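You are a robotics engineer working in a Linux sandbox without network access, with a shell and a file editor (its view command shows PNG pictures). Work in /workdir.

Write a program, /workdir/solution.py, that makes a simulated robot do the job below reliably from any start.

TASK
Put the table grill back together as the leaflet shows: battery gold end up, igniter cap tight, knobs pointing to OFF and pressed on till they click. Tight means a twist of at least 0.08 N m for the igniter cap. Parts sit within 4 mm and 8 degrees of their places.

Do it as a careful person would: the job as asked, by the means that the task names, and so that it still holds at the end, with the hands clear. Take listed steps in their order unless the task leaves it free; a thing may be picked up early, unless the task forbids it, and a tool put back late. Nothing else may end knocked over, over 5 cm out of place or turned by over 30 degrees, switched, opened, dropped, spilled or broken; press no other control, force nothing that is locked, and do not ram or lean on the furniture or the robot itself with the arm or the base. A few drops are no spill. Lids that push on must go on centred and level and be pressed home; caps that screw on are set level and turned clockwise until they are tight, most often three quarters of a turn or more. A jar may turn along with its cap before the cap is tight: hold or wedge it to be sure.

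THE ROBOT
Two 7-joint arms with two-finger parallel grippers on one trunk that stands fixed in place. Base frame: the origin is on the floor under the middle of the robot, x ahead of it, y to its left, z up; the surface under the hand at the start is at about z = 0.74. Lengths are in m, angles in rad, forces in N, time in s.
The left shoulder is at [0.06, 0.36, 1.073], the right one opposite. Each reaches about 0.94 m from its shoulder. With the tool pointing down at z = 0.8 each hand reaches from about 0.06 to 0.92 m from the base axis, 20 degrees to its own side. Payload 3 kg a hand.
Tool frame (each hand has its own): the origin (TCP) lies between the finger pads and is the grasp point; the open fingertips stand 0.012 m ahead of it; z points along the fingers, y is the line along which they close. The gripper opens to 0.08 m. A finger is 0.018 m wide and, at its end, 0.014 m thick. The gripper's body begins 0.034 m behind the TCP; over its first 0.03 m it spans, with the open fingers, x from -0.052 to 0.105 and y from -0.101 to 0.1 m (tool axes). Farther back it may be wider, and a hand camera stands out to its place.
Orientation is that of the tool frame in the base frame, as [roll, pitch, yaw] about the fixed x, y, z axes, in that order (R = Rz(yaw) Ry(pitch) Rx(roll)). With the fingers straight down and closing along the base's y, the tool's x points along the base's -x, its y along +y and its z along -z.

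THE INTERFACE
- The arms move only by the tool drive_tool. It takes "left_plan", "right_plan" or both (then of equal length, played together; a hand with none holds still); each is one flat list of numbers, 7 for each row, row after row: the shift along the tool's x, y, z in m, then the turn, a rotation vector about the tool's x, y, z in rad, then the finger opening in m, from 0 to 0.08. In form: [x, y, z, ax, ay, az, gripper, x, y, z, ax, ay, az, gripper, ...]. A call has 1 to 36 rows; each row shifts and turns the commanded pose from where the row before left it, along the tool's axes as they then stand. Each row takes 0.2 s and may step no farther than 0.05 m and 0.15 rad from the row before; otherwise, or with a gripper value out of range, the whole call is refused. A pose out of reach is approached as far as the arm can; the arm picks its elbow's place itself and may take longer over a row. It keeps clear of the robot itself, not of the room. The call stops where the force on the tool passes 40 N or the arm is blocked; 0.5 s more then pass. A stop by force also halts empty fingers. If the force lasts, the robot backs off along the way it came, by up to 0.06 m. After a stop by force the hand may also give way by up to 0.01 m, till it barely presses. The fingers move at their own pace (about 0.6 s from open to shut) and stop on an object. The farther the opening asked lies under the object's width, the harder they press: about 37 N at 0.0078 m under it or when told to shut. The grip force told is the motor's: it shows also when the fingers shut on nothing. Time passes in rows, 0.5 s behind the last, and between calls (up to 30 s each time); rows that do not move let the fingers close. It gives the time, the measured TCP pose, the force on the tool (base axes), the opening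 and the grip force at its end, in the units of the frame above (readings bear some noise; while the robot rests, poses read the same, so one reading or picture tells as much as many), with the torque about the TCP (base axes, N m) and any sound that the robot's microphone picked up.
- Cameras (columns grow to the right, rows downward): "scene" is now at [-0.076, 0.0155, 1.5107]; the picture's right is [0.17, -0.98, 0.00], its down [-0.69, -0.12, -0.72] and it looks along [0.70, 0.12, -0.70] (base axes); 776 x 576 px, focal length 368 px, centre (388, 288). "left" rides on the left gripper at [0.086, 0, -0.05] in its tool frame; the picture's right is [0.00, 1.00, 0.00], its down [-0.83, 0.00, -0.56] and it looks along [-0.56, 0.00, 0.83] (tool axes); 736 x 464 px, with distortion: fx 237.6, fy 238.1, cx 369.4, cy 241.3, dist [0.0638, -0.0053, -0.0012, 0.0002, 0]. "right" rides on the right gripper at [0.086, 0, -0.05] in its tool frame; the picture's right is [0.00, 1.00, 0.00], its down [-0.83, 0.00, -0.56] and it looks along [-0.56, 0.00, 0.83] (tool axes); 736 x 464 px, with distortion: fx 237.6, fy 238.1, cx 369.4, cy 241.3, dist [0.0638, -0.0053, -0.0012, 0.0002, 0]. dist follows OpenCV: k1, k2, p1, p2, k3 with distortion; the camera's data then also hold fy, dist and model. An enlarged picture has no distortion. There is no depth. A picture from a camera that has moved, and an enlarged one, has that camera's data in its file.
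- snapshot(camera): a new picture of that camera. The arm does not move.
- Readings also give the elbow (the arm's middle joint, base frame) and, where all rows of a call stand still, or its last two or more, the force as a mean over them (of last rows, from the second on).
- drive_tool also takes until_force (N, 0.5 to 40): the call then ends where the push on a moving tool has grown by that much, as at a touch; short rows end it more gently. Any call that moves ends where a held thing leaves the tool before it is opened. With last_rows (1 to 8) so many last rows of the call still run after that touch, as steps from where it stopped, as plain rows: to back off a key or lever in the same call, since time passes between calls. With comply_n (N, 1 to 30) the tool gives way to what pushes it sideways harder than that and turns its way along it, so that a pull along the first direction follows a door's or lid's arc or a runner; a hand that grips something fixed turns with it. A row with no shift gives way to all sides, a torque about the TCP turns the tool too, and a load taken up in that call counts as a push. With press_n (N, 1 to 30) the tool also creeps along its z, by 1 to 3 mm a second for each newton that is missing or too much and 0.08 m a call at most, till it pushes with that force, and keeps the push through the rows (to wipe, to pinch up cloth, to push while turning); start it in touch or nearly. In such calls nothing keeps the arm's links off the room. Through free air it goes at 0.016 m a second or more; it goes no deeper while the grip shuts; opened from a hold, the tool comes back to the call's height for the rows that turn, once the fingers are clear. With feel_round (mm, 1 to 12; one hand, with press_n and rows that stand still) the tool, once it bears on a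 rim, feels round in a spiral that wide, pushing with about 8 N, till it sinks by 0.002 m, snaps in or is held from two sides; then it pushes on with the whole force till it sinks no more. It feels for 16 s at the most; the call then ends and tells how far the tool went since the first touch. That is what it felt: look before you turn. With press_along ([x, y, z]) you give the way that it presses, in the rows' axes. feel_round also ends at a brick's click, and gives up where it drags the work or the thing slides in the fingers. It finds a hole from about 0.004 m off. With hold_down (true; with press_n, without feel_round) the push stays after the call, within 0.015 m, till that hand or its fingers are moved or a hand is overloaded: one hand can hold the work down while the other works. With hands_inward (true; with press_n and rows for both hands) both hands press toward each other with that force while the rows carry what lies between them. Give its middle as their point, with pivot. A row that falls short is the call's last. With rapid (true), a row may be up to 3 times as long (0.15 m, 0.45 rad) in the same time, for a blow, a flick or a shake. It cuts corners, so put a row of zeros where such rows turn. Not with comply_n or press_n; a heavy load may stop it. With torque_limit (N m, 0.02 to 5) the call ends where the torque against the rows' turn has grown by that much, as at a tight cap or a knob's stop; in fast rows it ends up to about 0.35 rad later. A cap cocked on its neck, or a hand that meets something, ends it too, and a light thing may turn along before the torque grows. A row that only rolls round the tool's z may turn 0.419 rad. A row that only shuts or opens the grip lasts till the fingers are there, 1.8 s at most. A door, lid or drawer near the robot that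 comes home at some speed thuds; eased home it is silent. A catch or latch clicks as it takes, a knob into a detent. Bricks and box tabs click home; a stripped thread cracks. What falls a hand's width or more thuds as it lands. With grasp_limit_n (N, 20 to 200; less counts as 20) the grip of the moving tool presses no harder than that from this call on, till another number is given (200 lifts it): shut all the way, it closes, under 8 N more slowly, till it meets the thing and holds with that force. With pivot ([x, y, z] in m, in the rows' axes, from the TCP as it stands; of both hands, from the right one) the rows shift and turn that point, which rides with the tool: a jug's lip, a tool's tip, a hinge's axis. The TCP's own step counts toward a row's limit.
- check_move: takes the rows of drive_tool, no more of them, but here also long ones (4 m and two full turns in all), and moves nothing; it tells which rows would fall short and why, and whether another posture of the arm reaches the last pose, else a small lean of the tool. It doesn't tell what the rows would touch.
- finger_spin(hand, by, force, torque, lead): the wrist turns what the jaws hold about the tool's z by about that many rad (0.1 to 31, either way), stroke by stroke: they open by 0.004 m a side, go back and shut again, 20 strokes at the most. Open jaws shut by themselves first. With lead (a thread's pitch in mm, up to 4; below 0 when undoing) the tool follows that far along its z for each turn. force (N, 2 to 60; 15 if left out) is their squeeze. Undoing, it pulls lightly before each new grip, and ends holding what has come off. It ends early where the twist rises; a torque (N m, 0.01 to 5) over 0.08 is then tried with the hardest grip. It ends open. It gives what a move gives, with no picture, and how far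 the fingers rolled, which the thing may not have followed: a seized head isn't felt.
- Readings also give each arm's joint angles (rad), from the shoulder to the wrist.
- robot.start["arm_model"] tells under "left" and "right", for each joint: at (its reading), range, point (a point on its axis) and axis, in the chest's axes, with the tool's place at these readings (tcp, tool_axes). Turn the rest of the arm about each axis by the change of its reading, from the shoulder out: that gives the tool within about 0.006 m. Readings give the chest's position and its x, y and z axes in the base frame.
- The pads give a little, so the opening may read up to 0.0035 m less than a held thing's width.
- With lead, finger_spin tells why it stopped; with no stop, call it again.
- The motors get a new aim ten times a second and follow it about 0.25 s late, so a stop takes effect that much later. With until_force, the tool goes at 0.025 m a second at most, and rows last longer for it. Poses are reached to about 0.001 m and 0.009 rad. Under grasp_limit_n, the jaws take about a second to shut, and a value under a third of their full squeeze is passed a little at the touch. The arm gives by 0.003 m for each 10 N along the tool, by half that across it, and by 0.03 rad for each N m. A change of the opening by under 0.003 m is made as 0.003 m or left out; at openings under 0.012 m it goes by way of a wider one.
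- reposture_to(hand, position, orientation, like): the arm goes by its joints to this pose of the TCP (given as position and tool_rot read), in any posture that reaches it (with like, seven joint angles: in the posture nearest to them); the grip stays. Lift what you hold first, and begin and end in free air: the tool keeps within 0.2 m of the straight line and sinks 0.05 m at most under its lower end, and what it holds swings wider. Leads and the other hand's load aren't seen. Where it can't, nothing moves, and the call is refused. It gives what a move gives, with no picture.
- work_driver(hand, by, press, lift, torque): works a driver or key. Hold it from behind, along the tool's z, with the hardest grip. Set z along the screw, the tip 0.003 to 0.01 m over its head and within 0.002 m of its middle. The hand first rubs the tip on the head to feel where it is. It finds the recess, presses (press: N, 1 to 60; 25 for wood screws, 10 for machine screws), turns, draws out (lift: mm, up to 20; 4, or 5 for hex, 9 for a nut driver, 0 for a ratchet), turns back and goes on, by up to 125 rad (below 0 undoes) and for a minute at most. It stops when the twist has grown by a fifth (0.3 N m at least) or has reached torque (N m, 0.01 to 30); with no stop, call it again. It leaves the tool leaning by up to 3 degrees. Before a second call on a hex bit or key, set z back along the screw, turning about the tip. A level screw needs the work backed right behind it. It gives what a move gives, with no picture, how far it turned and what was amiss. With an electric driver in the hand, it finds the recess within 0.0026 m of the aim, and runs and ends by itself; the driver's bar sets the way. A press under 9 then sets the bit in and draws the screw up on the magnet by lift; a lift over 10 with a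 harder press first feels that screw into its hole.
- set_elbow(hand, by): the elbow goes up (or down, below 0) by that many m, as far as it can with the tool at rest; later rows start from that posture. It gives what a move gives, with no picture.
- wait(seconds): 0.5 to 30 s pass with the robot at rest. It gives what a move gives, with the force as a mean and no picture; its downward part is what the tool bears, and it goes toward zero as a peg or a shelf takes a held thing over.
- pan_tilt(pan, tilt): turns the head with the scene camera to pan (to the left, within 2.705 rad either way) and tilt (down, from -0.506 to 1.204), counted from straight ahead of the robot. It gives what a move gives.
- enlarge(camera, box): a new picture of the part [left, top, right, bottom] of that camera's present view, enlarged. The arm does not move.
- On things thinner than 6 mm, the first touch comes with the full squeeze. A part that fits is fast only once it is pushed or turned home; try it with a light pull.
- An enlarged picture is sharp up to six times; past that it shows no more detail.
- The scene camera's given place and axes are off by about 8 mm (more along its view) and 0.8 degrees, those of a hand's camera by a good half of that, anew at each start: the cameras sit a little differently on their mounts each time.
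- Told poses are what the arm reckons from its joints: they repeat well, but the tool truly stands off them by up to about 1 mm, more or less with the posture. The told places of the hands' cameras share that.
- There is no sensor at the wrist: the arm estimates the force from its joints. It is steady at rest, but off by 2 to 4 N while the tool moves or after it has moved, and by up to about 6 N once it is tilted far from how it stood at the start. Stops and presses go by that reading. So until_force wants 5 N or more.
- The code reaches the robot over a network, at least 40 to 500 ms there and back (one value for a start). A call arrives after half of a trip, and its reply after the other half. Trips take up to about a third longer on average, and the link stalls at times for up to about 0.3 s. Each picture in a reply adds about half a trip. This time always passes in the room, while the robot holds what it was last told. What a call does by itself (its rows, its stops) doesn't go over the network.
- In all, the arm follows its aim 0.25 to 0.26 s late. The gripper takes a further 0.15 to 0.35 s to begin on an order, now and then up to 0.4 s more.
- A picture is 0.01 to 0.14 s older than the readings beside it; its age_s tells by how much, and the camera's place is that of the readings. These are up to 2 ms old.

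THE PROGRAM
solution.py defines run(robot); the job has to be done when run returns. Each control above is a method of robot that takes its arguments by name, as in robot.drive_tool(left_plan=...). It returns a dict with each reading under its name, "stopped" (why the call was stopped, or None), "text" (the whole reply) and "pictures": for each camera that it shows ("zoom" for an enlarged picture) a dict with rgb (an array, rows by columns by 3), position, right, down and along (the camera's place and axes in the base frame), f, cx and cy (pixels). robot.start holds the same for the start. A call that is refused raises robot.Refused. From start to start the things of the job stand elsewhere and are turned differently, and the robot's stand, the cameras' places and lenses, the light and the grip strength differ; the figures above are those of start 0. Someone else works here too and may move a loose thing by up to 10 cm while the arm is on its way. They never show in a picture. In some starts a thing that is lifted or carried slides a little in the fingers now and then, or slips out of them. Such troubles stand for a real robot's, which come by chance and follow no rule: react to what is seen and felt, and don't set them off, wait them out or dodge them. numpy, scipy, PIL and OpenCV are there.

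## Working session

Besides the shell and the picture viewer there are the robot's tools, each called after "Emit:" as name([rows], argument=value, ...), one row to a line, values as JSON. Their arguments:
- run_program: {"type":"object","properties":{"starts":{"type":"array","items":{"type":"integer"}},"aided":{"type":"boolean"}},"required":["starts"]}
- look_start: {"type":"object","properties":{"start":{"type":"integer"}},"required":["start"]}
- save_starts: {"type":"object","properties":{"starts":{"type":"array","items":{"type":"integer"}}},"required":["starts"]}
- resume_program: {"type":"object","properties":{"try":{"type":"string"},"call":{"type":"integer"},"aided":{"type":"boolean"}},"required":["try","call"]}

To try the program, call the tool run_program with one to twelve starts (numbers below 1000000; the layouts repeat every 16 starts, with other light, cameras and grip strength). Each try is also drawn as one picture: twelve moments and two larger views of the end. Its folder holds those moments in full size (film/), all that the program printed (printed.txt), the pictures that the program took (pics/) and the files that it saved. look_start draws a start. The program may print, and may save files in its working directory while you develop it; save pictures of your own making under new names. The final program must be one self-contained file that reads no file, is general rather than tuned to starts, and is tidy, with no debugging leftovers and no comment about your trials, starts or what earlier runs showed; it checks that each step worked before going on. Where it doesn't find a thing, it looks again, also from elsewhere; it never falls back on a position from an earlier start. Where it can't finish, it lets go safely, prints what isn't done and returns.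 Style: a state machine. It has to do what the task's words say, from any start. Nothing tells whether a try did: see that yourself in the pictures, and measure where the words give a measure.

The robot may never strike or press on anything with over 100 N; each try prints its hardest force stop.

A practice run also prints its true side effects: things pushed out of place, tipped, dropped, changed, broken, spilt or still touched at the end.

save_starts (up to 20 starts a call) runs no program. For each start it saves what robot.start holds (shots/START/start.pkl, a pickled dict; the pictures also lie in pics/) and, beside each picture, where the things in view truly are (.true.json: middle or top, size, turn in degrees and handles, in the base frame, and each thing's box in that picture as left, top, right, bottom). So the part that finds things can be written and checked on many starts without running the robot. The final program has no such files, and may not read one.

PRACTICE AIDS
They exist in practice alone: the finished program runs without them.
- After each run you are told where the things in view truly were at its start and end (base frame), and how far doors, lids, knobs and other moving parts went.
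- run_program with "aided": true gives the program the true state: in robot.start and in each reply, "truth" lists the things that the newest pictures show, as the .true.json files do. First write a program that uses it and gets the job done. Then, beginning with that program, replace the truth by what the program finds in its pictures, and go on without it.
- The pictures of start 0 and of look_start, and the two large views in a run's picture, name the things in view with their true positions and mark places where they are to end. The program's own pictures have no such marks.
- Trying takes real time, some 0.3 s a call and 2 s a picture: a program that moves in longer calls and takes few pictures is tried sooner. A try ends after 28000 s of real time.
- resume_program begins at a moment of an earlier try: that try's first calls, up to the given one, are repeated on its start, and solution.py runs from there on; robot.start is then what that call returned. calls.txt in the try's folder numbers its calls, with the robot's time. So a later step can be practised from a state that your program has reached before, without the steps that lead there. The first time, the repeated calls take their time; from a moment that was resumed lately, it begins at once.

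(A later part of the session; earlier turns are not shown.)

```bash
cd /workdir; cat src/35_finder.py; sed -n 1,209p src/30_vision.py
```

```text
# ---------------------------------------------------------------- spotting things by their colours

# Logarithms of red / green, green / blue and green, less those of the table: the mean and the spread.
HUES = np.array([[[0.00, 0.00, -0.05], [0.08, 0.05, 0.45]],  # TABLE
                 [[-0.42, -0.13, 0.45], [0.08, 0.05, 0.42]],  # STEEL
                 [[-0.36, -0.01, 0.60], [0.07, 0.04, 0.35]],  # BEIGE
                 [[-0.60, -0.35, -0.45], [0.12, 0.07, 0.35]],  # BLUE
                 [[-0.33, -0.14, -0.85], [0.16, 0.06, 0.30]],  # BLACK
                 [[-0.05, 0.78, -0.10], [0.22, 0.20, 0.50]],  # GOLD
                 [[0.57, -0.07, -0.40], [0.18, 0.08, 0.35]],  # RED
                 [[-0.85, 0.22, -0.30], [0.20, 0.10, 0.35]],  # GREEN
                 [[-0.17, 0.22, 0.00], [0.08, 0.06, 0.35]]], np.float32)  # WOOD
# How a thing may lie: flat on the table, or else leaning on something or on top of it
FLAT = [frame()]
PROPPED = [frame([0, 0, 0.02])] + [frame(**{axis: angle}) for axis in ("pitch", "roll") for angle in (0.5, -0.5)]


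def hues_of(rgb):
    tone = np.log(rgb.astype(np.float32) + 12)
    return np.dstack([tone[..., 0] - tone[..., 1], tone[..., 1] - tone[..., 2], tone[..., 1]])


def sunlit(rgb, hues, least):
    """Patches, of some pixels at least, where the table is so bright that its red is cut off."""
    red, green, _ = cv2.split(np.int16(rgb))
    labels = ndimage.label((red > 0.9 * GLARE) & (red - green > 18) & (np.abs(hues[..., 1]) < 0.17))[0]
    return (labels > 0) & (np.bincount(labels.ravel()) > least)[labels]


def table_outline(view):
    """The corners of the table's top, or None: an oblong of its size, redder just inside than just outside."""
    cell, rim, middle = 0.005, 4, view.ground(view.size / 2, TABLE_Z)[0]
    redness = hues_of(view.rgb) @ [1, -0.7, 0]
    redness = np.float32(np.maximum(redness, np.percentile(redness, 35)))
    top = np.pad(np.ones(np.rint(2 * TABLE_SHAPE.high[:2] / cell).astype(int) + [5, 0], np.float32), rim)
    band = top - cv2.blur(top, (2 * rim + 1,) * 2, borderType=cv2.BORDER_CONSTANT)
    grid, guesses = np.mgrid[-0.7:0.9:cell, -1.1:1.1:cell, :1][..., 0].transpose(1, 2, 0), []
    for yaw in np.arange(-25, 26) * DEG:
        places = apply(frame(middle, yaw), grid)
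        plan = cv2.remap(redness, np.float32(view.project(places)), None, cv2.INTER_LINEAR,
                         borderMode=cv2.BORDER_REPLICATE)
        _, score, _, (column, row) = cv2.minMaxLoc(cv2.filter2D(plan, -1, band))
        guesses.append((score, frame(places[row, column] + [0.012, 0, 0], yaw)))
    pose = max(guesses, key=lambda guess: guess[0])[1]
    support = fit([view], TABLE_SHAPE, pose, [0.02, 0.02, 0.02, 0, 0, 0.02], [0, 0, 0, 0.02, 0.02, 0])[1]
    LOG.append(f"table {support:.2f}")  #DEV
    return np.float32(apply(pose, TABLE_SHAPE.corners[4:])[:, :2]) if support > 0.5 else None


class Chart:
    """A reduced copy of a view, with the odds of each colour at each pixel, and the unexplained part of the table."""

    def __init__(self, view, outline, zoom=0.5):
        self.view, self.zoom, self.scale = view, zoom, zoom * view.scale(view.ground(view.size / 2, TABLE_Z)[0])
        rgb = cv2.resize(view.rgb, None, fx=zoom, fy=zoom, interpolation=cv2.INTER_AREA)
        hues = hues_of(rgb)
        places = self.ground(np.indices(hues.shape[:2])[::-1].reshape(2, -1).T, TABLE_Z)[:, :2]
        shares = (places - outline[0]) @ inv(outline[[1, 3]] - outline[0])
        self.open = np.float32((np.abs(shares - 0.5) < 0.5).all(1).reshape(hues.shape[:2]))
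        samples = hues[self.open >= self.open.max()]
        redness = samples[:, 0] - samples[:, 1]
        hues -= np.median(samples[redness > np.percentile(redness, 85) - 0.15], axis=0)
        odds = np.array([(1 + (((hues - mean) / spread) ** 2).sum(2) / 6) ** -5 for mean, spread in HUES])
        odds[TABLE, sunlit(rgb, hues, (0.07 * self.scale) ** 2)] = 5
        self.odds = odds / (odds.sum(0) + 2e-5)
        self.odds[BEIGE, rgb[..., 1] > GLARE] = 1 - self.odds[TABLE, rgb[..., 1] > GLARE]

    def project(self, points):
        return (self.view.project(points) + 0.5) * self.zoom - 0.5

    def ground(self, pixels, z):
        return self.view.ground((np.asarray(pixels) + 0.5) / self.zoom - 0.5, z)

    def paint(self, canvas, shape, pose, corner=(0, 0)):
        def ahead(points):
            return (points - eye) @ along > 0.01

        along, eye = (inv(pose) @ self.view.pose)[:3, 2:].T
        for solid in sorted(shape.solids, key=lambda solid: -np.linalg.norm(solid.middle - eye) - solid.radius):
            points = solid.corners if ahead(solid.corners).all() else solid.surface(8 * MM)[0]
            pixels = np.clip(self.project(apply(pose, points[ahead(points)])) - corner, -9999, 9999)
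            if len(pixels):
                cv2.fillConvexPoly(canvas, cv2.convexHull(np.int32(8 * pixels)), solid.colour, shift=3)
        return canvas

    def cover(self, shape, pose):
        """Marks the pixels of a known thing as explained."""
        drawn = self.paint(np.zeros(self.open.shape, np.uint8), shape, pose)
        self.open[cv2.dilate(drawn, None, iterations=2) > 0] = 0

    def match(self, shape, pose, reach):
        """Shifts a pose by up to reach (m) to where the colours agree best. Returns it with its score."""
        middle = apply(pose, shape.middle)
        scale = self.view.scale(middle) * self.zoom
        rim, reach = max(2, round(4 * MM * scale)), round(reach * scale)
        pixels = self.project(apply(pose, shape.corners))
        low, high = np.floor(pixels.min(0)).astype(int) - rim, np.ceil(pixels.max(0)).astype(int) + rim
        if (high - low > 2 * self.view.size * self.zoom).any():
            return pose, 0.0
        drawn = self.paint(np.zeros((high - low)[::-1], np.uint8), shape, pose, low)
        halo = (cv2.dilate(drawn, None, iterations=rim) > 0) & (drawn == 0)

        def under(layer, mask):
            window = cv2.warpAffine(layer * self.open, np.c_[np.eye(2), reach - low], tuple(high - low + 2 * reach))
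            return cv2.matchTemplate(window, mask.astype(np.float32), cv2.TM_CCORR)

        def mean(layer, mask):
            return under(layer, mask) / (0.9 * under(1, mask) + 0.1 * mask.sum() + 1e-3)

        colours, areas = np.unique(drawn[drawn > 0], return_counts=True)
        scores = sum(share * mean(0.6 * self.odds[colour] + 0.4 * (1 - self.odds[TABLE]), drawn == colour)
                     for colour, share in zip(colours, np.sqrt(areas) / np.sqrt(areas).sum()))
        scores -= 0.7 * mean(0.6 * self.odds[colours[areas.argmax()]] + 0.4 * (1 - self.odds[TABLE]), halo)
        _, score, _, shift = cv2.minMaxLoc(scores)
        return shifted(pose, *self.ground(self.project(middle) + shift - reach, middle[2])[0] - middle), score


def within(outline, place):
    """How far a place lies inside a polygon."""
    return cv2.pointPolygonTest(outline, (float(place[0]), float(place[1])), True)


def identify(chart, kind, pixel, blockers, spans, props):
    """The best pose of a kind whose spotting colour shows at a pixel: its worth, the pose, and its edges' support."""
    points, _, colours = kind.shape.surface(6 * MM)
    mark = points[colours == kind.colour]
    reach = 0.3 * np.ptp(mark, axis=0).max() + 5 * MM
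    step = min(0.35, 14 * MM / np.ptp(points, axis=0).max()) if kind.shape.high[2] < 0.08 else 0.2
    sweep, matches = 2 * math.pi / kind.turns, []
    for yaw, prop in itertools.product(np.linspace(0, sweep, math.ceil(sweep / step), endpoint=False), props):
        floor = TABLE_Z + HOLDER_FLOOR * (kind is BATTERY) - min((points @ prop[2, :3]).min(), 0)
        pose = frame([0, 0, floor], yaw) @ prop
        anchor = apply(pose, mark.mean(0))
        matches.append(chart.match(kind.shape, shifted(pose, *chart.ground(pixel, anchor[2])[0] - anchor), reach))
    matches.sort(key=lambda match: -match[1])
    if matches[0][1] < 0.3:
        return 0.0, None, 0.0

    def refined(guess, wide):
        view, tilt = chart.view, 0.25 * (props is PROPPED)
        shifts = np.multiply(spans, [wide, wide, 2.5 if tilt else 1])
        pose, support = fit([view], kind.shape, guess, [*shifts, tilt, tilt, step * (kind.turns <= 4)],
                            blockers=blockers)
        looks = chart.match(kind.shape, pose, 0)[1] + 0.3 * hole_vote(view, kind, pose, blockers)
        if not tilt:
            pose = frame(view.ground(view.project(pose[:3, 3]), guess[2, 3])[0], yaw_of(pose))
        return 0.7 * looks + support - 0.6 * tilt, pose, support

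    results = [refined(pose, 1) for pose, score in matches[:3 + len(props)] if score > matches[0][1] - 0.12]
    best = max(results, key=lambda result: result[0])[1]
    if kind is GRATE:  # it looks much the same some bars farther on
        results += [refined(best @ frame([0, bars * BAR_PITCH * MM, 0]), 1) for bars in (-3, -2, -1, 1, 2, 3)]
        best = max(results, key=lambda result: result[0])[1]
    results += [refined(best @ frame(yaw=yaw), 2) for yaw in ((0, math.pi) if kind.turns == 1 else (0,))]
    return max(results, key=lambda result: result[0])


def spot(chart, wanted, known, spans=(0.006, 0.006, 0)):
    """Finds things of the wanted kinds (a list with repeats) among the unexplained pixels of a chart.

    Only a hand's camera is near enough to make out parts that have tumbled.
    """
    found, wanted, view = [], list(wanted), chart.view
    for colour in (GREEN, GOLD, BLUE, WOOD, BEIGE, BLACK, STEEL):
        beds = {GOLD: (GRATE, TRAY), BLUE: (GRATE,)}.get(colour, ())  # a part that has fallen on these still stands out
        for shape, pose in bodies(thing for thing in known if thing.kind not in beds) + view.blockers:
            if colour != GREEN:
                chart.cover(shape, pose)
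        untried = np.ones_like(chart.open)
        for _ in range(len(wanted) + (3 if view.hand else 6)):
            kinds = [kind for kind in dict.fromkeys(wanted + TUMBLED * bool(view.hand))
                     if kind.part in wanted and kind.colour == colour]
            if not kinds:
                break
            size = min(min((kind.shape.high - kind.shape.low)[:2]) for kind in kinds) * chart.scale
            density = cv2.GaussianBlur(chart.odds[colour] * chart.open, (0, 0), 0.3 * size) * untried
            _, peak, _, pixel = cv2.minMaxLoc(density)
            if peak < (0.2 if view.hand else 0.12):
                break
            results, blockers = [], bodies(known + found)
            for props in (FLAT, PROPPED) if view.hand else (FLAT,):
                results += [(*identify(chart, kind, pixel, blockers, spans, props), kind) for kind in kinds]
                worth, pose, support, kind = max(results, key=lambda result: result[0])
                if not 0.6 < worth < 1.22:
                    break
            LOG.append((NAME(kind), round(peak, 2), round(worth, 2), round(support, 2), pose is not None and pose[:3, 3].round(3).tolist() + [round(tilt_of(pose) / DEG)], *([" ".join(f"{NAME(r[3])[-2:]}:{r[0]:.2f}/{r[2]:.2f}" for r in sorted(results, key=lambda r: -r[0])[:3])] if view.hand else [])))  #DEV
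            if worth < 1.02 or support < 0.6:
                cv2.circle(untried, pixel, round(0.6 * size), 0, -1)
                continue
            chart.cover(kind.shape, pose)
            if view.inside(view.project(apply(pose, kind.shape.points))).mean() > 0.9:
                found.append(Thing(kind, pose))
                found[-1].log = LOG[-1] if view.hand else LOG.pop()  #DEV
                wanted.remove(kind.part)
    return found
def NAME(k): return k.name + ("" if not k.then else " " + "-+"[int(k.rest[2, :3].sum() > 0)] + "xyz"[np.abs(k.rest[2, :3]).argmax()])  #DEV
ALL = [GRILL, LEAFLET, HOLDER, CUP, BURNER, TRAY, BRIQUETTE, GRATE, BATTERY, CAP, KNOB] + TUMBLED  #DEV
LOG=[]  #DEV

# ---------------------------------------------------------------- pictures

GLARE = 238  # brighter pixels have lost their colour and their detail


class View:
    """An enlarged picture (they have no distortion), the pose of its camera, and the hand that blocks part of it."""

    def __init__(self, picture, mount=np.eye(4)):
        self.rgb, self.hand, self.blockers = np.asarray(picture["rgb"]), None, []
        self.f, self.centre = picture["f"], np.array([picture["cx"], picture["cy"]]) - 0.5
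        self.size = np.array(self.rgb.shape[1::-1])
        self.told = camera_pose(picture)
        self.pose = self.told @ mount
        self.tone = cv2.GaussianBlur(np.log(self.rgb.astype(np.float32) + 25), (0, 0), 1.0)

    def edge_gaps(self):
        """For each of eight directions, how far each pixel lies from an edge that faces that way."""
        dx, dy = (cv2.Sobel(self.tone, cv2.CV_32F, *order, scale=500) for order in ((1, 0), (0, 1)))
        strongest = (dx ** 2 + dy ** 2).argmax(2)[..., None]
        dx, dy = (np.take_along_axis(slope, strongest, 2)[..., 0] for slope in (dx, dy))
        edges = cv2.Canny(dx.astype(np.int16), dy.astype(np.int16), 50, 90, L2gradient=True) > 0
        sector = np.arctan2(dy, dx) * 8 / math.pi
        return np.array([cv2.distanceTransform(np.uint8(~edges | (np.abs((sector - k + 4) % 8 - 4) > 1.1)),
                                               cv2.DIST_L2, 3) for k in range(8)])

    def project(self, points):
        local = apply(inv(self.pose), points)
        return self.centre + self.f * local[..., :2] / np.maximum(local[..., 2:], 1e-3)

    def inside(self, pixels, border=0):
        return ((pixels > border) & (pixels < self.size - 1 - border)).all(-1)

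    def shows(self, points, blockers):
        """Which of the points are in the picture, and not behind the hand or other bodies."""
        shown = self.inside(self.project(points), 4)
        for shape, pose in [*blockers, *self.blockers]:
            shown[shown] = ~shape.hides(apply(inv(pose), points[shown]), apply(inv(pose), self.pose[:3, 3]))
        return shown

    def ground(self, pixels, z):
        """Where the rays through these pixels meet the height z."""
        pixels = np.atleast_2d(pixels)
        rays = np.c_[(pixels - self.centre) / self.f, np.ones(len(pixels))] @ self.pose[:3, :3].T
        return self.pose[:3, 3] + rays * ((z - self.pose[2, 3]) / np.minimum(rays[:, 2:], -1e-3))

    def scale(self, points):
        """Pixels per metre at a point, or at each of several."""
        return self.f / np.maximum(apply(inv(self.pose), points)[..., 2], 0.02)


def camera_pose(picture):
    pose = np.eye(4)
    pose[:3, :3] = Rotation.from_matrix(np.array([picture[k] for k in ("right", "down", "along")]).T).as_matrix()
    pose[:3, 3] = picture["position"]
    return pose


class Trace:
    """The visible edge samples of a shape in a view, to be matched with the picture's edges."""

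    def __init__(self, view, shape, pose, blockers=(), most=900):
        self.view, index = view, shape.seen_from(apply(inv(pose), view.pose[:3, 3]))
        index = index[view.shows(apply(pose, shape.points[index]), blockers)]
        self.index = index[np.linspace(0, len(index) - 1, min(most, len(index))).astype(int)]
        self.points, self.along = shape.points[self.index], shape.along[self.index]
        self.scale = view.scale(apply(pose, self.points))

    def scan(self, pose, reach):
        """Contrast peaks across each edge, up to reach pixels to both sides."""
        self.pixels = self.view.project(apply(pose, self.points))
        tangent = unit(self.view.project(apply(pose, self.points + MM * self.along)) - self.pixels)
        self.normal = tangent[:, ::-1] * [1, -1]
        steps, profile = np.arange(-math.ceil(reach) - 2, math.ceil(reach) + 3), 0
        for slide in (-3, -1, 1, 3):
            spots = (self.pixels + slide * tangent)[:, None] + steps[:, None] * self.normal[:, None]
            profile = profile + cv2.remap(self.view.tone, spots.astype(np.float32), None, cv2.INTER_LINEAR,
                                          borderMode=cv2.BORDER_REPLICATE) / 4
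        self.glare = profile[..., 1].min(1) > math.log(GLARE + 25)
        slope = np.linalg.norm(np.gradient(profile, axis=1), axis=2)
        before, after = np.roll(slope, 1, 1), np.roll(slope, -1, 1)
        peak = (slope > before) & (slope >= after)
        peak[:, [0, -1]] = False
        self.fine = steps + np.where(peak, 0.5 * (after - before) / (2 * slope - before - after + 1e-9), 0)
        self.peaks = np.where(peak, slope ** 2 / (slope ** 2 + 0.035 ** 2), 0)

    def match(self, pose, reach):
        """Ties each sample to the likeliest edge of the picture within reach (m)."""
        reach = np.maximum(reach * self.scale, 2.0)[:, None]
        self.scan(pose, reach.max())
        best = (self.peaks * np.exp(-2 * (self.fine / reach) ** 2)).argmax(1)
        rows = np.arange(len(best))
        self.weight = self.peaks[rows, best]
        self.found = self.pixels + self.fine[rows, best][:, None] * self.normal

    def misses(self, pose):
        """How far (m) each sample lies from the edge that it is tied to."""
        return ((self.view.project(apply(pose, self.points)) - self.found) * self.normal).sum(1) / self.scale

    def hits(self, pose):
        """Which of the samples lie on a clear edge. Those in glare count half."""
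        limit = np.maximum(0.4 * MM, 1.2 / self.scale)
        self.match(pose, 2 * limit)
        return np.maximum((np.abs(self.misses(pose)) < limit) & (self.weight > 0.2), self.glare / 2)

    def linearise(self, pose, nudged, size):
        """Notes how the samples move toward each of some poses, a small share (size) of the way out."""
        self.scan(pose, 0)
        self.rates = np.array([self.view.project(apply(other, self.points)) - self.pixels for other in nudged]) / size
        return (self.rates * self.normal).sum(2)

    def scores(self, grid, blur):
        """How near to edges the samples lie, for each mix (a row of the grid) of those moves."""
        sector = np.rint(np.arctan2(*self.normal.T[::-1]) * 8 / math.pi).astype(int) % 8
        u, v = (np.clip(self.pixels[:, k] + grid @ self.rates[..., k] + 0.5, 0, self.view.size[k] - 1).astype(int)
                for k in (0, 1))
        return np.exp(-0.5 * (self.view.edge_gaps[sector, v, u] / blur) ** 2).sum(1)


def traces_of(views, shape, pose, blockers, most):
    traces = [Trace(view, shape, pose, blockers, most // len(views)) for view in views]
    return [trace for trace in traces if len(trace.index) >= 25]


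def search(traces, pose, pivot, spans):
    """The best pose within some shifts and turns (spans, along the axes of the pivot frame), coarse to fine."""
    def moved(twist):
        return pivot @ nudge(twist) @ inv(pivot) @ pose

    axes = np.diag(spans)[spans > 0]
    across = np.hstack([trace.linearise(pose, [moved(1e-3 * axis) for axis in axes], 1e-3) for trace in traces])
    sweeps = np.sqrt(np.mean(across ** 2, axis=1)) + 1e-6
    step = finest = max(0.3 * MM * max(trace.scale.mean() for trace in traces), 0.8)
    while np.prod(2 * np.ceil(sweeps / step) + 1) > 16000:
        step *= 1.15
    counts = np.ceil(sweeps / step).astype(int)
    grid, cell = np.array(list(itertools.product(*[np.linspace(-1, 1, 2 * n + 1) for n in counts]))), 1 / counts
    while True:
        scores = np.hstack([sum(trace.scores(batch, 0.6 * (step + finest)) for trace in traces)
                            for batch in batches(grid, 500)]) / across.shape[1]
        grid = grid[np.argsort(0.01 * (grid ** 2).sum(1) - scores)[:40]]
        if step <= finest:
            return moved(grid[0] @ axes)
        step, cell = step / 2, cell / 2
        around = np.array(list(itertools.product((-1, 0, 1), repeat=len(axes)))) * cell
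        grid = np.unique((grid[:, None] + around).reshape(-1, len(axes)).round(6), axis=0)


def settle(views, shape, pose, guess, play, blockers, pivot):
    """Draws a pose onto the nearest edges, held to the guess by springs as soft as the play."""
    def moved(values):
        return pivot @ nudge(values @ np.diag(play)[play > 0]) @ inv(pivot) @ guess

    def misses(pose):
        return np.concatenate([trace.misses(pose) for trace in traces])

    values = twist_of(inv(pivot) @ pose @ inv(guess) @ pivot)[play > 0] / play[play > 0]
    traces, springs = traces_of(views, shape, pose, blockers, 900), np.eye(len(values))
    if not traces:
        return pose, 0.0
    for reach in (1.4 * MM, 0.9 * MM, 0.6 * MM):
        for trace in traces:
            trace.match(pose, reach)
        weight, scale = np.hstack([(trace.weight, trace.scale) for trace in traces])
        blur = np.maximum(reach / 4, 0.6 / scale)
        for _ in range(4):
            now = misses(pose)
            rates = np.array([misses(moved(values + 0.01 * axis)) - now for axis in springs]) / 0.01
            pulls = rates * weight / (1 + (now / blur) ** 2) / (4 * blur) ** 2
            values = values - np.linalg.solve(pulls @ rates.T + springs, pulls @ now + values)
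            pose = moved(values)
    return pose, float(np.concatenate([trace.hits(pose) for trace in traces]).mean())


def likeliest(fits):
    """Of fits in the order of how likely they were beforehand, a later one wins only if it is clearly better."""
    return functools.reduce(lambda best, other: other if other[1] > best[1] + 0.05 else best, fits)


def fit(views, shape, guess, spans, slack=np.zeros(6), blockers=(), pivot=None):
    """Fits a shape to some pictures. Returns the pose and the share of its edges that were found.

    spans are the shifts and turns that are searched; slack is the play left in the other directions.
    """
    spans, pose = np.array(spans, float), guess
    pivot = frame(apply(guess, shape.middle)) if pivot is None else pivot
    for part in (1, 0.2) if spans[3:].max() > 0.1 else (1,):
        traces = traces_of(views, shape, pose, blockers, 300)
        if not traces:
            return guess, 0.0
        pose = search(traces, pose, pose @ inv(guess) @ pivot, part * spans)
    play = np.maximum(spans, slack)
    return likeliest([settle(views, shape, guess, guess, np.minimum(play, [MM] * 3 + [0.02] * 3), blockers, pivot),
                      settle(views, shape, pose, guess, play, blockers, pivot)])


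def hole_vote(view, kind, pose, blockers):
    """Outlines hardly tell which way up a part lies. From -1 to 1: does a close view show holes where they belong?"""
    holes = np.array({BURNER: BURNER_HOLES, BRIQUETTE: BRIQUETTE_HOLES}.get(kind.part, [])).reshape(-1, 6)
    pose = pose @ kind.rest
    points, normals = apply(pose, holes[:, :3] * MM), holes[:, 3:] @ pose[:3, :3].T
    points = points[((unit(view.pose[:3, 3] - points) * normals).sum(1) > 0.4) & view.shows(points, blockers)]
    if not len(points) or not view.hand:
        return 0.0
    spots = points[:, None] + np.array([-3.2, 3.2, -1, 0, 1])[:, None] * MM * pose[:3, 0]
    tones = cv2.remap(view.tone[..., 1], np.float32(view.project(spots)), None, cv2.INTER_LINEAR)
    return np.sign(tones[:, :2].min(1) - tones[:, 2:].min(1) - 0.05).sum() / (len(points) + len(holes) / 4)
```

Emit:
resume_program(try="034_start115", call=612)

```text
start 115: the program crashed; ended at 1558 s after 1 calls; force stops 0; side effects: tg grate2 is still touched; picture: runs/037_start115/film.png
truly, at the start (base frame, m): table grill middle [0.743, 0.15, 0.788], turned -82.0 degrees; grease cup middle [0.897, -0.217, 0.751], turned -91.0 degrees; burner tube middle [0.645, 0.463, 0.75], turned -87.0 degrees; briquette tray middle [0.822, 0.48, 0.746], turned -86.0 degrees; cooking grate middle [0.635, 0.369, 0.757], turned -92.0 degrees; ceramic briquette middle [0.593, -0.034, 0.752], turned -98.0 degrees; ceramic briquette middle [0.693, -0.041, 0.752], turned -82.0 degrees; ceramic briquette middle [0.752, -0.033, 0.752], turned -60.0 degrees; ceramic briquette middle [0.825, -0.022, 0.752], turned -100.0 degrees; burner tube middle [0.619, 0.518, 0.75], turned -89.0 degrees; briquette tray middle [0.715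, 0.609, 0.746], turned -60.0 degrees; cooking grate middle [0.869, 0.372, 0.757], turned -88.0 degrees; ceramic briquette middle [0.623, -0.141, 0.752], turned -98.0 degrees; ceramic briquette middle [0.685, -0.142, 0.752], turned -95.0 degrees; ceramic briquette middle [0.748, -0.101, 0.752], turned -92.0 degrees; ceramic briquette middle [0.829, -0.105, 0.752], turned -96.0 degrees
truly, at the end (base frame, m): 
time: 1557.7
left_position: [0.817, 0.3859, 0.7593]
left_tool_rot: [3.134, -0.006, 2.127]
left_force: [-4.1, -1.2, 8.1]
left_mean force: [-2.29, -1.01, 4.62]
left_torque: [0.32, 0.09, -0.16]
left_gripper_width: 0.0
left_gripper_force: 19.5
left_joint angles: [-0.286, 1.148, 0.394, 1.138, -0.461, 0.935, -0.846]
left_elbow: [0.375, 0.4202, 1.1329]
left joints allow a turn about the tool's z of: [2.967, -3.316]
probe only
```

```bash
cd /workdir; cat src/40_planner.py
```

```text
# ---------------------------------------------------------------- reach and room

SIDES = {"left": 1, "right": -1}
UPPER_ARM, FOREARM, FOREARM_CRANK = 0.327, 0.393, 0.212
FULL_REACH = 0.712  # from the shoulder to the wrist, just short of a straight arm
STEEPEST = 0.55  # the cosine of the most that the fingers lean
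HAND_EYE = (0.086, 0, -0.05)  # where the camera rides, in the tool's axes
MARGINS = (2, 4, 7, 12, 25)  # mm of room to the side
CRAMPED = np.array([2.5, 1.0, 0.4, 0.1, 0.0])  # what it costs to have no more than that
ELBOW_ROOM = 0.2  # what lies this near to a part may be in its way
OVER_GRILL = TABLE_Z + 0.105  # clear of it, wherever someone may have pushed it
FARTHEST = 0.885  # from a shoulder to a seat, on the level
DETOUR = 3.0  # what it costs to lay a part down on the way
BEDS = {GRATE: 7 * MM, TRAY: 11 * MM}  # how high a part lies that has fallen on one of these


def shoulder(hand):
    return np.array([0.06, 0.36 * SIDES[hand], 1.073])


def wrist(hand, tools):
    along = tools[:, :3, 2]
    line = tools[:, :3, 3] - 0.207 * along - shoulder(hand)
    return shoulder(hand) + line - 0.088 * unit(line - along * (line * along).sum(1, keepdims=True))


def stretch(hand, tools):
    return np.linalg.norm(wrist(hand, tools) - shoulder(hand), axis=1)


def headings(hand, tools):
    """Which way the arm points, and how far the hand is turned against it, within the last joint's range."""
    line = tools[:, :3, 3] - shoulder(hand)
    bearing = np.arctan2(line[:, 1], line[:, 0]) - SIDES[hand] * math.pi / 4
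    return bearing, wrap(np.arctan2(-tools[:, 0, 1], tools[:, 1, 1]) - bearing)


def wrist_bend(hand, tools):
    """The sine of the angle by which the fingers point below the line of the forearm, with the elbow up."""
    line, length, along = wrist(hand, tools) - shoulder(hand), stretch(hand, tools), tools[:, :3, 2]
    fold = np.arccos(np.minimum((length ** 2 + FOREARM ** 2 - UPPER_ARM ** 2) / (2 * FOREARM * length), 1))
    slope = np.arcsin(line[:, 2] / length) - fold - FOREARM_CRANK
    return (along * unit(line * [1, 1, 0])).sum(1) * np.sin(slope) - along[:, 2] * np.cos(slope)


def reach_cost(hand, tools):
    """How awkward each pose, and the way straight up from it, is for the arm; infinite where it cannot get."""
    length = np.maximum(stretch(hand, tools), stretch(hand, frame([0, 0, 0.07]) @ tools))
    turn, bend = np.abs(headings(hand, tools)[1]), wrist_bend(hand, tools)
    cost = (np.maximum(length - 0.67, 0) / 0.04) ** 2 + 0.05 * turn + 3 * np.maximum(turn - 2.4, 0)
    cost += 6 * np.maximum(0.1 - bend, 0)
    return np.where((length < FULL_REACH) & (turn < 2.74) & (bend > -0.33), cost, np.inf)


class Relief:
    """How high things stand at each millimetre of the table, widened by each of the MARGINS."""

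    def __init__(self, things):
        corners, border = np.vstack([corners_of(thing) for thing in things])[:, :2], MARGINS[-1] + 5
        self.corner = (np.floor(corners.min(0) / MM) - border) * MM
        self.size = ((corners.max(0) - self.corner) / MM).astype(int) + border
        heights = np.full(self.size.prod(), TABLE_Z, np.float32)
        for thing in things:
            points, normals, _ = thing.kind.shape.surface(2 * MM)
            points = apply(thing.pose, points[normals @ thing.pose[2, :3] > 0.02])
            np.maximum.at(heights, self.cells(points), np.float32(points[:, 2]))
        layers = [heights.reshape(self.size)]
        for more in np.diff((0,) + MARGINS):
            layers.append(cv2.dilate(layers[-1], np.uint8(np.hypot(*np.ogrid[-more:more + 1, -more:more + 1])
                                                          < more + 0.3)))
        self.heights = cv2.merge(layers[1:]).reshape(-1, len(MARGINS))

    def cells(self, points):
        x, y = (np.clip((points[..., k] - self.corner[k]) / MM, 0, self.size[k] - 1).astype(int) for k in (0, 1))
        return x * self.size[1] + y

    def overlap(self, points):
        """How far each set of points would have to rise to be clear, for each margin."""
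        return (self.heights[self.cells(points)] - np.float32(points[..., 2:])).max(-2)

    def rise(self, hull, poses):
        """The same for a body at poses that differ only by shifts and by turns about the vertical."""
        points = hull[0][hull[1] @ poses[0, 2, :3] < -0.02]
        return np.vstack([self.overlap(points @ batch[:, :3, :3].transpose(0, 2, 1) + batch[:, None, :3, 3])
                          for batch in batches(poses, 100)])

    def hand_rise(self, hand, tools, opening):
        under = np.vstack([circle(radius, -75, count=24) for radius in (20, 45, 70, 95, 120)]) * MM
        return np.maximum(self.rise(hand_hull(round(opening / MM)), tools),
                          self.overlap(wrist(hand, tools)[:, None] + under)[:, 3:4])


def route(hand, start, end, opening, relief, load=None):
    """Poses that lead up, across and down, clear of everything. load is a held shape and its pose in the tool."""
    def numbers(pose):
        _, roll, lean = Rotation.from_matrix(pose[:3, :3] @ FINGERS_DOWN).as_euler("ZXY")
        return np.r_[pose[:3, 3], sum(headings(hand, pose[None]))[0], roll, -lean]

    a, b = numbers(start), numbers(end)
    count = 2 + int(max(np.linalg.norm((b - a)[:3]) / 0.04, np.abs(b - a)[3:].sum() / 0.14))
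    for _ in range(3):
        rows = np.linspace(a, b, count)
        if abs(b[3] - a[3]) > 1 and np.abs(rows[:, 5]).max() > 0.6:  # swinging round at a lean would flip the wrist
            rows[:, 5] *= 1 - np.sin(np.linspace(0, math.pi, count))
        tools = np.array([tool_pose(row[:3], *row[3:]) for row in rows])
        inward = unit((shoulder(hand) - wrist(hand, tools)) * [1, 1, 0])
        tools[:, :3, 3] += inward * np.maximum(stretch(hand, tools) - FULL_REACH, 0)[:, None]
        cruise = OVER_GRILL + 0.02
        for tool in tools[:, None]:
            rise = relief.hand_rise(hand, tool, opening)[0, -1]
            if load:
                rise = max(rise, relief.rise(load[0].surface(6 * MM), tool @ load[1])[0, -1])
            cruise = max(cruise, tool[0, 2, 3] + rise + 0.018)
        if cruise < min(a[2], b[2]) + 2 * MM:
            break
        a[2], b[2] = max(a[2], cruise), max(b[2], cruise)
    return [tools[0], *tools, tools[-1], end]


def vantage(relief, point, eyes, favourite):
    """A hand and its pose for a steep look at a point, from another side than the eyes have seen it; or None."""
    height, options = max(point[2] + 0.1, TABLE_Z + 0.17), []
    for heading, lean, slant, more in itertools.product(np.arange(24) * 15 * DEG, (0, 0.2, 0.4), (0.2, 0.4), (0, 0.05)):
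        tool = tool_pose([0, 0, height + more], heading, lean=lean)
        eye, ahead = apply(tool, HAND_EYE), np.array([math.cos(heading), math.sin(heading), 0])
        tool = shifted(tool, *(point - eye - ahead * (eye - point)[2] * math.tan(lean + slant))[:2])
        cost = 2 * lean + slant + 20 * more + sum(3 * max(unit((point - old)[:2]) @ ahead[:2], 0) for old in eyes)
        options += [(cost + reach_cost(hand, tool[None])[0] + (hand != favourite), hand, tool) for hand in SIDES]
    for cost, hand, tool in sorted(options, key=lambda option: option[0]):
        if np.isfinite(cost) and relief.hand_rise(hand, tool[None], 0.04)[0, -1] < -0.02:
            return hand, tool
    return None


# ---------------------------------------------------------------- choosing hands and grips

@dataclass
class Stand:
    """A way for a hand to hold a part that lies at a pose, raised as far as the hand needs."""
    cost: float
    pose: np.ndarray
    rise: float = 0.0
    seat: Seat = None  # if the part is fitted there
    raked: Thing = None  # if the part is a grate that draws this thing along from there,
    pull: np.ndarray = None  # by so much
    turned: Thing = None  # what a tumbled part becomes when it is let go there


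@dataclass
class Move:
    thing: Thing
    hand: str
    grip: Grip
    pick: Stand
    place: Stand

    @property
    def cost(self):
        return self.grip.cost + self.pick.cost + self.place.cost


def without(things, *left_out):
    return [thing for thing in things if thing not in left_out]


def on_table(thing):
    return corners_of(thing)[:, 2].min() < TABLE_Z + 0.015


def propped(thing):
    return thing.pose[2, 3] > TABLE_Z + 5 * MM or tilt_of(thing.pose) > 0.03


def overlies(thing, things):
    """Whether a part reaches across one of some things, so that it must lie on it."""
    points = apply(thing.pose, thing.kind.shape.surface(6 * MM)[0])
    return any(((apply(inv(other.pose), points) - other.kind.shape.middle) ** 2
                < ((other.kind.shape.high - other.kind.shape.low) / 2) ** 2)[:, :2].all(1).mean() > 0.05
               for other in without(things, thing) if other.kind.shape.high[2] < 0.035)


def bears(bed, thing):
    return BEDS.get(bed.kind, 1) < BEDS.get(thing.kind, 1) and bool(thing.kind.grips) and overlies(thing, [bed])


def movable(thing):
    return bool(thing.kind.grips) and thing.kind is not BATTERY and on_table(thing) and thing.tries < 3


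def release_opening(grip):
    return max(grip.width + (4 if grip.width > 45 * MM else 6) * MM, 13 * MM)


def rate(relief, hand, grip, poses, opening, drop=0.0):
    """The cost of holding a part at each of the poses, and how far over it the hand has to stop."""
    tools = poses @ grip.pose
    cost, rise = reach_cost(hand, tools), np.zeros(len(poses))
    near = np.flatnonzero(np.isfinite(cost))
    if len(near):
        rises = np.maximum(relief.hand_rise(hand, tools[near], opening), 0)
        costs = np.where(rises <= drop, CRAMPED + rises / (12 * MM), np.inf)
        cost[near] += costs.min(1)
        rise[near] = rises[np.arange(len(near)), costs.argmin(1)]
    return cost, rise


def easiest(relief, choice, poses):
    """For each of the poses, the least cost of taking a part from there by a choice of grips."""
    return np.min([grip.cost + rate(relief, hand, grip, poses, grip.opening)[0]
                   for hand, grip in itertools.product(SIDES, choice)], axis=0)


def stands(relief, kind, pose, choice, drop=0.0, seat=None):
    """The best Stand for each hand and grip (of a choice) that can take a part from a pose, or seat it there."""
    poses, found = np.array(kind.likes(pose)), {}
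    for hand, grip in itertools.product(SIDES, choice):
        if pose[2, :3] @ grip.pose[:3, 2] < (-0.999 if seat and kind is CAP else -STEEPEST):
            cost, rise = rate(relief, hand, grip, poses, release_opening(grip) if seat else grip.opening, drop)
            best = cost.argmin()
            if np.isfinite(cost[best]):
                found[hand, grip] = Stand(cost[best], poses[best], rise[best], seat)
    return found


def spare_depth(thing):
    """By how much the fingers may stay short of their proper depth on a part that lies on or in something."""
    return min(thing.kind.drop, 6 * MM) * propped(thing)


def cheapest(options):
    return min((stand.cost + grip.cost for (_, grip), stand in options.items()), default=np.inf)


def shortlist(options):
    """The cheapest few of each family of grips."""
    families = {}
    for hand, grip in sorted(options, key=lambda key: key[1].cost + options[key].cost):
        family = hand, *np.rint(grip.pose[:3, 1]), round(2 * grip.pose[2, 0])
        families.setdefault(family, (hand, grip))
    return list(families.values())[:6]


@functools.cache
def sole(kind, spacing):
    """Points all over the oblong that a part takes up on the table."""
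    low, high = kind.shape.low / MM, kind.shape.high / MM
    return box(low[0], high[0], low[1], high[1], 1, 2).surface(spacing)


def free_poses(relief, outline, kind):
    """Poses on the table with room all round, and not too near its edge."""
    yaws = np.arange(24 // min(kind.turns, 2)) * math.pi / 12
    low, high = np.maximum(outline.min(0), [0.3, -0.8]), np.minimum(outline.max(0), [0.95, 1.0])
    places = [place for place in itertools.product(*map(np.arange, low, high, (0.015, 0.02)))
              if within(outline, place) > 0.055 + 0.5 * kind.shape.high[:2].max()]
    poses = np.tile([frame([0, 0, TABLE_Z], yaw) for yaw in yaws], (len(places), 1, 1))
    poses[:, :2, 3] = np.repeat(places, len(yaws), axis=0)
    return poses[relief.rise(sole(kind, 20 * MM), poses)[:, 3] < 0]


def spot_cost(outline, thing, poses):
    """What it costs to take a part to each of the poses: the way there, and the risk near the table's edge."""
    margins = np.array([within(outline, pose[:3, 3]) for pose in poses]) - 0.5 * thing.kind.shape.high[:2].max()
    return 2 * np.linalg.norm((poses - thing.pose)[:, :3, 3], axis=1) + 5 * np.maximum(1 - margins / 0.18, 0) ** 2


def relay_move(relief, outline, thing, picks, places, shunned=()):
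    """A move to a spot on the table from which the part can be taken as the places need. Returns it and its cost."""
    if not picks or not places:
        return None, np.inf
    kind, both = thing.kind, (picks, places)
    poses = free_poses(relief, outline, kind)
    for spot in shunned:
        poses = poses[np.linalg.norm((poses - spot)[:, :3, 3], axis=1) > 1.2 * ELBOW_ROOM]
    flips = [frame(yaw=yaw) for yaw in (0, math.pi)[:kind.turns]]
    keys = [list(itertools.product(shortlist(options), flips)) for options in both]

    def costs(how):
        return [np.array([options[hand, grip].cost + grip.cost + how(hand, grip, poses @ flip)
                          for (hand, grip), flip in some]) for options, some in zip(both, keys)]

    rough = sum(cost.min(0) for cost in costs(lambda hand, grip, poses: reach_cost(hand, poses @ grip.pose)))
    rough += spot_cost(outline, thing, poses)
    order = np.argsort(rough)[:np.isfinite(rough).sum()]
    candidates, best = poses, (None, np.inf)
    for batch in batches(order, 200):
        if not len(batch) or rough[batch[0]] > best[1] - 0.5:
            break
        poses = candidates[batch]
        down, up = costs(lambda hand, grip, poses: rate(relief, hand, grip, poses, grip.opening)[0])
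        total = down.min(0) + up.min(0) + spot_cost(outline, thing, poses)
        spot_number = total.argmin()
        if total[spot_number] < best[1]:
            key, flip = keys[0][down[:, spot_number].argmin()]
            best = Move(thing, *key, picks[key], Stand(0.0, poses[spot_number] @ flip)), total[spot_number]
    return best


def ways_out(relief, outline, thing):
    """Straight tracks along the table to where a part can be gripped, the best for each bearing, with their costs."""
    kind, lengths, found = thing.kind, np.arange(18) * 0.012, []
    easy = sorted(kind.grips, key=lambda grip: grip.cost)[:16]
    for bearing in np.arange(36) * 10 * DEG:
        poses = np.array([shifted(thing.pose, length * math.cos(bearing), length * math.sin(bearing))
                          for length in lengths])
        clear = relief.rise(sole(kind, 5 * MM), poses) < 0
        free = [number == 0 or clear[number, min(number // 2, 2)] and within(outline, pose[:3, 3]) > 0.06
                for number, pose in enumerate(poses)]
        poses = poses[:(free + [False]).index(False)]
        after = np.min([easiest(relief, easy, poses @ flip) for flip in kind.likes(np.eye(4))], axis=0)
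        costs = after[1:] + after[:-1] + 3 * lengths[1:len(poses)]
        if np.isfinite(costs).any():
            found.append((costs.min(), poses[:costs.argmin() + 2]))
    return sorted(found, key=lambda way: way[0])


def touches(relief, thing):
    """The best ways, as hands and grips, to set shut fingertips into a part, or both their pads onto its top."""
    found = []
    for hand, top in itertools.product(SIDES, thing.kind.tops):
        recessed = (top[2] + 2) * MM < thing.kind.shape.high[2]
        top, costs = apply(thing.pose, np.array(top) * MM), {}
        bearing = math.atan2(*(top - shoulder(hand))[1::-1])
        for roll, lean, spin in itertools.product(range(-36, 37, 12), range(0, 37, 6), range(0, 360, 15)):
            tilt = math.hypot(roll, lean)
            tips = tool_pose(top + [0, 0, 11 * MM * math.sin(tilt * DEG)], bearing, roll * DEG, lean * DEG)
            tool = tips @ frame([0, 0, -TIP], spin * DEG)
            if recessed or abs(tool[2, 1]) < 0.18:
                touch = Grip(inv(thing.pose) @ tool, 0.0, 0.0, tilt / 10)
                costs[touch] = touch.cost + rate(relief, hand, touch, thing.pose[None], 0)[0][0]
        found += [(hand, touch) for touch in sorted(costs, key=costs.get)[:40] if np.isfinite(costs[touch])]
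    return found


def slide_move(relief, thing, ways):
    """A slide along one of the ways, under the shut fingertips."""
    moves = []
    for (cost, track), (hand, touch) in itertools.product(ways[:8], touches(relief, thing)):
        lever, ahead = touch.pose[:3, 3] * [1, 1, 0], unit(apply(inv(track[0]), track[-1, :3, 3]))
        swerve = (1.2 * np.linalg.norm(lever) - lever @ ahead) / 0.02
        moves.append(Move(thing, hand, touch, Stand(rate(relief, hand, touch, track, 0)[0].max(), track[0]),
                          Stand(cost + swerve, track[-1])))
    return min((move for move in moves if np.isfinite(move.cost)), key=lambda move: move.cost, default=None)


def strokes(thing, cost, track, slope):
    """Strokes along a track for a grate that slopes down to its end +x, which dips in behind the part."""
    pull, points = (track[-1] - track[0])[:3, 3], corners_of(thing) - [*thing.pose[:2, 3], TABLE_Z]
    back, height = -unit(pull), min(13 * MM, 0.55 * points[:, 2].max())
    behind = (points @ back + np.maximum((points[:, 2] - height - 3 * MM) / math.tan(slope), 7 * MM)).max() + 7 * MM
    edge = frame([*thing.pose[:2, 3] + behind * back[:2], TABLE_Z + height], math.atan2(back[1], back[0]), slope)
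    return [Stand(cost + abs(aside) / 70, edge @ frame([-GRATE_SHAPE.high[0], aside * MM, 0]),
                  raked=thing, pull=pull - 0.01 * back) for aside in range(-28, 29, 7)]


def rake_stands(relief, thing, ways):
    """The best stroke for each hand and grip with which a grate can draw a part along one of the ways."""
    found, shares = {}, np.linspace(0, 1, 6)
    for slope in (20 * DEG, 27 * DEG, 34 * DEG):
        plans = [stroke for cost, track in ways for stroke in strokes(thing, cost, track, slope)]
        poses = np.array([[shifted(plan.pose, *share * plan.pull) for share in shares] for plan in plans])
        room = np.array([np.where(relief.rise(GRATE_SHAPE.surface(6 * MM), path).max(0) < 0, CRAMPED, np.inf).min()
                         + plan.cost for plan, path in zip(plans, poses)])
        clear = np.flatnonzero(np.isfinite(room))
        for hand, grip in itertools.product(SIDES, RAKE_GRIPS if len(clear) else ()):
            flip = frame(yaw=math.pi * (grip.pose[0, 2] < 0))
            costs = rate(relief, hand, grip, poses[clear].reshape(-1, 4, 4) @ flip, grip.width)[0]
            costs = room[clear] + costs.reshape(len(clear), -1).max(1)
            if costs.min() < (found[hand, grip].cost if (hand, grip) in found else np.inf):
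                plan = plans[clear[costs.argmin()]]
                found[hand, grip] = replace(plan, cost=costs.min(), pose=plan.pose @ flip)
    return found


def tipping_grips(kind):
    """The grips by which a tumbled part can be turned, on a bare table."""
    return [grip for grip in kind.grips
            if all(tool[2, 2] < -STEEPEST and apply(tool, hand_hull(round(grip.opening / MM))[0])[:, 2].min() > 0
                   for tool in (grip.pose, kind.tipping @ grip.pose))]


def turning_stands(relief, outline, thing):
    """For each hand and grip, the best spot to set a tumbled part down, turned onto its next side."""
    kind, found = thing.kind, {}
    spots = np.random.default_rng(0).permutation(free_poses(relief, outline, kind.then))[:1000]
    onward = tipping_grips(kind.then) if kind.then.then else sorted(kind.then.grips, key=lambda grip: grip.cost)[:4]
    after = easiest(relief, onward, spots) + spot_cost(outline, thing, spots)
    for hand, grip in itertools.product(SIDES, tipping_grips(kind)):
        costs = after + rate(relief, hand, grip, spots @ kind.tipping, grip.opening)[0]
        if np.isfinite(costs).any():
            spot = spots[costs.argmin()]
            found[hand, grip] = Stand(costs.min(), spot @ kind.tipping, turned=Thing(kind.then, spot))
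    return found


def make_room(things, kept, spots, outline):
    """A move that takes the part nearest to some spots (poses) away from them. The kept parts stay."""
    def nearness(other):
        return min(np.linalg.norm((other.pose - spot)[:3, 3]) for spot in spots)

    for other in sorted(filter(movable, without(things, *kept)), key=nearness):
        if nearness(other) < ELBOW_ROOM:
            relief = Relief(without(things, other))
            picks = stands(relief, other.kind, other.pose, other.kind.grips)
            if move := relay_move(relief, outline, other, picks, picks, spots)[0]:
                return move
    return None


def bring(things, loose, outline, places):
    """A move that takes one of some loose parts, all alike, to its place, or else makes that possible."""
    @functools.lru_cache(1)
    def around(thing):
        return Relief(without(things, thing))

    if not loose or not places:
        return None
    kind = loose[0].kind
    choice = list(dict.fromkeys(kind.grips + [grip for _, grip in places]))
    picks = {thing: stands(around(thing), kind, thing.pose, choice, spare_depth(thing))
             or stands(around(thing), kind, thing.pose, kind.makeshifts, spare_depth(thing)) for thing in loose}
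    direct = min((Move(thing, *key, pick, places[key]) for thing in loose for key, pick in picks[thing].items()
                  if key in places), key=lambda move: move.cost, default=None)
    if direct and direct.cost < cheapest(places) + DETOUR:
        return direct
    at_hand = sorted(filter(picks.get, loose), key=lambda thing: cheapest(picks[thing]))
    for thing in at_hand:
        relay, cost = relay_move(around(thing), outline, thing, picks[thing], places)
        if direct or relay:
            return direct if direct and direct.cost < cost + DETOUR / 2 else relay
    for thing in at_hand:
        wish = relay_move(Relief(without(things, *filter(movable, things))), outline, thing, picks[thing], places)[0]
        if move := wish and make_room(things, [thing], [wish.place.pose], outline):
            return move
    for thing in sorted(filter(on_table, without(loose, *at_hand)), key=lambda thing: thing.pose[0, 3]):
        ways = ways_out(around(thing), outline, thing)
        rakes = [other for other in things if other.kind is GRATE and kind is not GRATE and on_table(other)
                 and not any(bears(other, load) for load in things)]
        if move := ways and (slide_move(around(thing), thing, ways)
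                             or bring(things, rakes, outline, rake_stands(around(thing), thing, ways))):
            return move
    return None


def next_move(things, loose, outline, goals):
    """A move that brings a loose part nearer to the hardest of the seats (goals maps them to poses), or rights it."""
    kind, relief = loose[0].kind, Relief(without(things, *loose))
    options = [stands(relief, kind, goal, kind.grips, kind.drop, seat) for seat, goal in goals.items()]
    places = (turning_stands(relief, outline, *loose) if kind.then else
              max(filter(None, options), key=cheapest, default=None))
    return places and (bring(things, loose, outline, places)
                       or make_room(things, loose, [thing.pose for thing in loose], outline))
```

```bash
cd /workdir; sed -n '612,751p' runs/034_start115/calls.txt | awk '{printf "%s:%s:%s  ", $1,$2,substr($4,1,5)} NR%8==0 {print ""}'; echo; cat runs/034_start115/printed.txt | sort | uniq -c; grep -rh "stops so far" runs/*/ --include=*.txt | head -5
```

```text
612:1560.1:drive  613:1562.3:drive  614:1564.8:drive  615:1567.0:drive  616:1569.0:drive  617:1570.3:wait  618:1570.8:enlar  619:1575.4:drive  
620:1576.8:wait  621:1577.1:enlar  622:1580.4:drive  623:1583.2:drive  624:1584.5:drive  625:1586.5:drive  626:1592.8:drive  627:1594.2:wait  
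628:1594.6:enlar  629:1596.9:wait  630:1597.3:enlar  631:1599.5:drive  632:1602.2:drive  633:1603.7:drive  634:1605.5:drive  635:1606.9:wait  
636:1607.4:enlar  637:1616.3:drive  638:1617.6:wait  639:1618.0:enlar  640:1626.7:drive  641:1628.1:wait  642:1628.5:enlar  643:1635.8:drive  
644:1637.7:repos  645:1643.4:drive  646:1644.8:wait  647:1645.2:enlar  648:1648.8:drive  649:1651.8:drive  650:1653.3:drive  651:1655.0:drive  
652:1659.0:drive  653:1660.5:wait  654:1660.8:enlar  655:1662.5:wait  656:1662.9:enlar  657:1665.4:drive  658:1670.7:drive  659:1672.5:drive  
660:1674.4:drive  661:1675.8:wait  662:1676.2:enlar  663:1681.3:drive  664:1682.7:wait  665:1683.1:enlar  666:1686.4:drive  667:1689.3:drive  
668:1691.3:drive  669:1693.2:drive  670:1697.5:drive  671:1698.9:wait  672:1699.3:enlar  673:1701.0:wait  674:1701.4:enlar  675:1703.7:drive  
676:1706.2:drive  677:1709.2:drive  678:1711.1:drive  679:1712.4:drive  680:1720.2:finge  681:1723.4:drive  682:1731.8:finge  683:1735.1:drive  
684:1742.9:finge  685:1746.2:drive  686:1754.0:finge  687:1757.3:drive  688:1765.0:finge  689:1768.3:drive  690:1776.1:finge  691:1779.5:drive  
692:1787.3:finge  693:1790.5:drive  694:1798.3:finge  695:1801.5:drive  696:1809.4:finge  697:1812.7:drive  698:1820.5:finge  699:1823.8:drive  
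700:1831.7:finge  701:1835.1:drive  702:1850.5:finge  703:1853.5:drive  704:1866.4:finge  705:1868.2:drive  706:1869.9:drive  707:1871.3:wait  
708:1871.7:enlar  709:1876.3:drive  710:1877.7:wait  711:1878.2:enlar  712:1881.7:drive  713:1884.5:drive  714:1886.0:drive  715:1887.7:drive  
716:1891.2:drive  717:1892.5:wait  718:1892.9:enlar  719:1894.6:wait  720:1895.0:enlar  721:1897.5:drive  722:1899.4:drive  723:1902.3:drive  
724:1905.2:drive  725:1908.0:drive  726:1910.4:drive  727:1912.3:drive  728:1913.7:wait  729:1914.1:enlar  730:1920.7:drive  731:1922.1:wait  
732:1922.5:enlar  733:1925.7:drive  734:1929.0:drive  735:1930.4:drive  736:1932.1:drive  737:1936.5:drive  738:1937.8:wait  739:1938.3:enlar  
740:1939.9:wait  741:1940.3:enlar  742:1942.7:drive  743:1944.8:drive  744:1947.6:drive  745:1953.7:drive  746:1956.7:drive  747:1958.6:drive  
748:1960.5:drive  749:1961.9:wait  750:1962.2:enlar  751:1970.3:drive  
      1 The grill is put together.
     10 approach: the burner is no longer where it was
      1 carry: the burner has not arrived
      1 grasp: the burner is not between the fingers
stops so far: 1, the hardest at 40 N
stops so far: 1, the hardest at 40 N
  c314 t684 r 14 {'press_n': 8} z=39.5 w=4.6 F [1.8 2.1 6.4] Tz=0.04 stopped in row 5 (right hand): the force on the tool passed its limit at 40 N (the readings are from after the stop); the commanded pose is now the measured one right joints allow a turn about the tool's z of: [4.538, -1.745] | stops so far: 1, the hardest at 40 N | stopped in row 5 (right hand): the force on the tool passed its limit at 40 N (the readings are from after the stop); the commanded pose is now the measured one
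  c315 t686 r 5  z=102.2 w=0.0 F [-1.7  0.1 -1. ] Tz=-0.05  right joints allow a turn about the tool's z of: [4.538, -1.745] | stops so far: 1, the hardest at 40 N
  c318 t693 r 15  z=103.8 w=0.0 F [-0.7 -0.8 -0.1] Tz=0.02  right joints allow a turn about the tool's z of: [3.491, -2.793] | stops so far: 1, the hardest at 40 N
```

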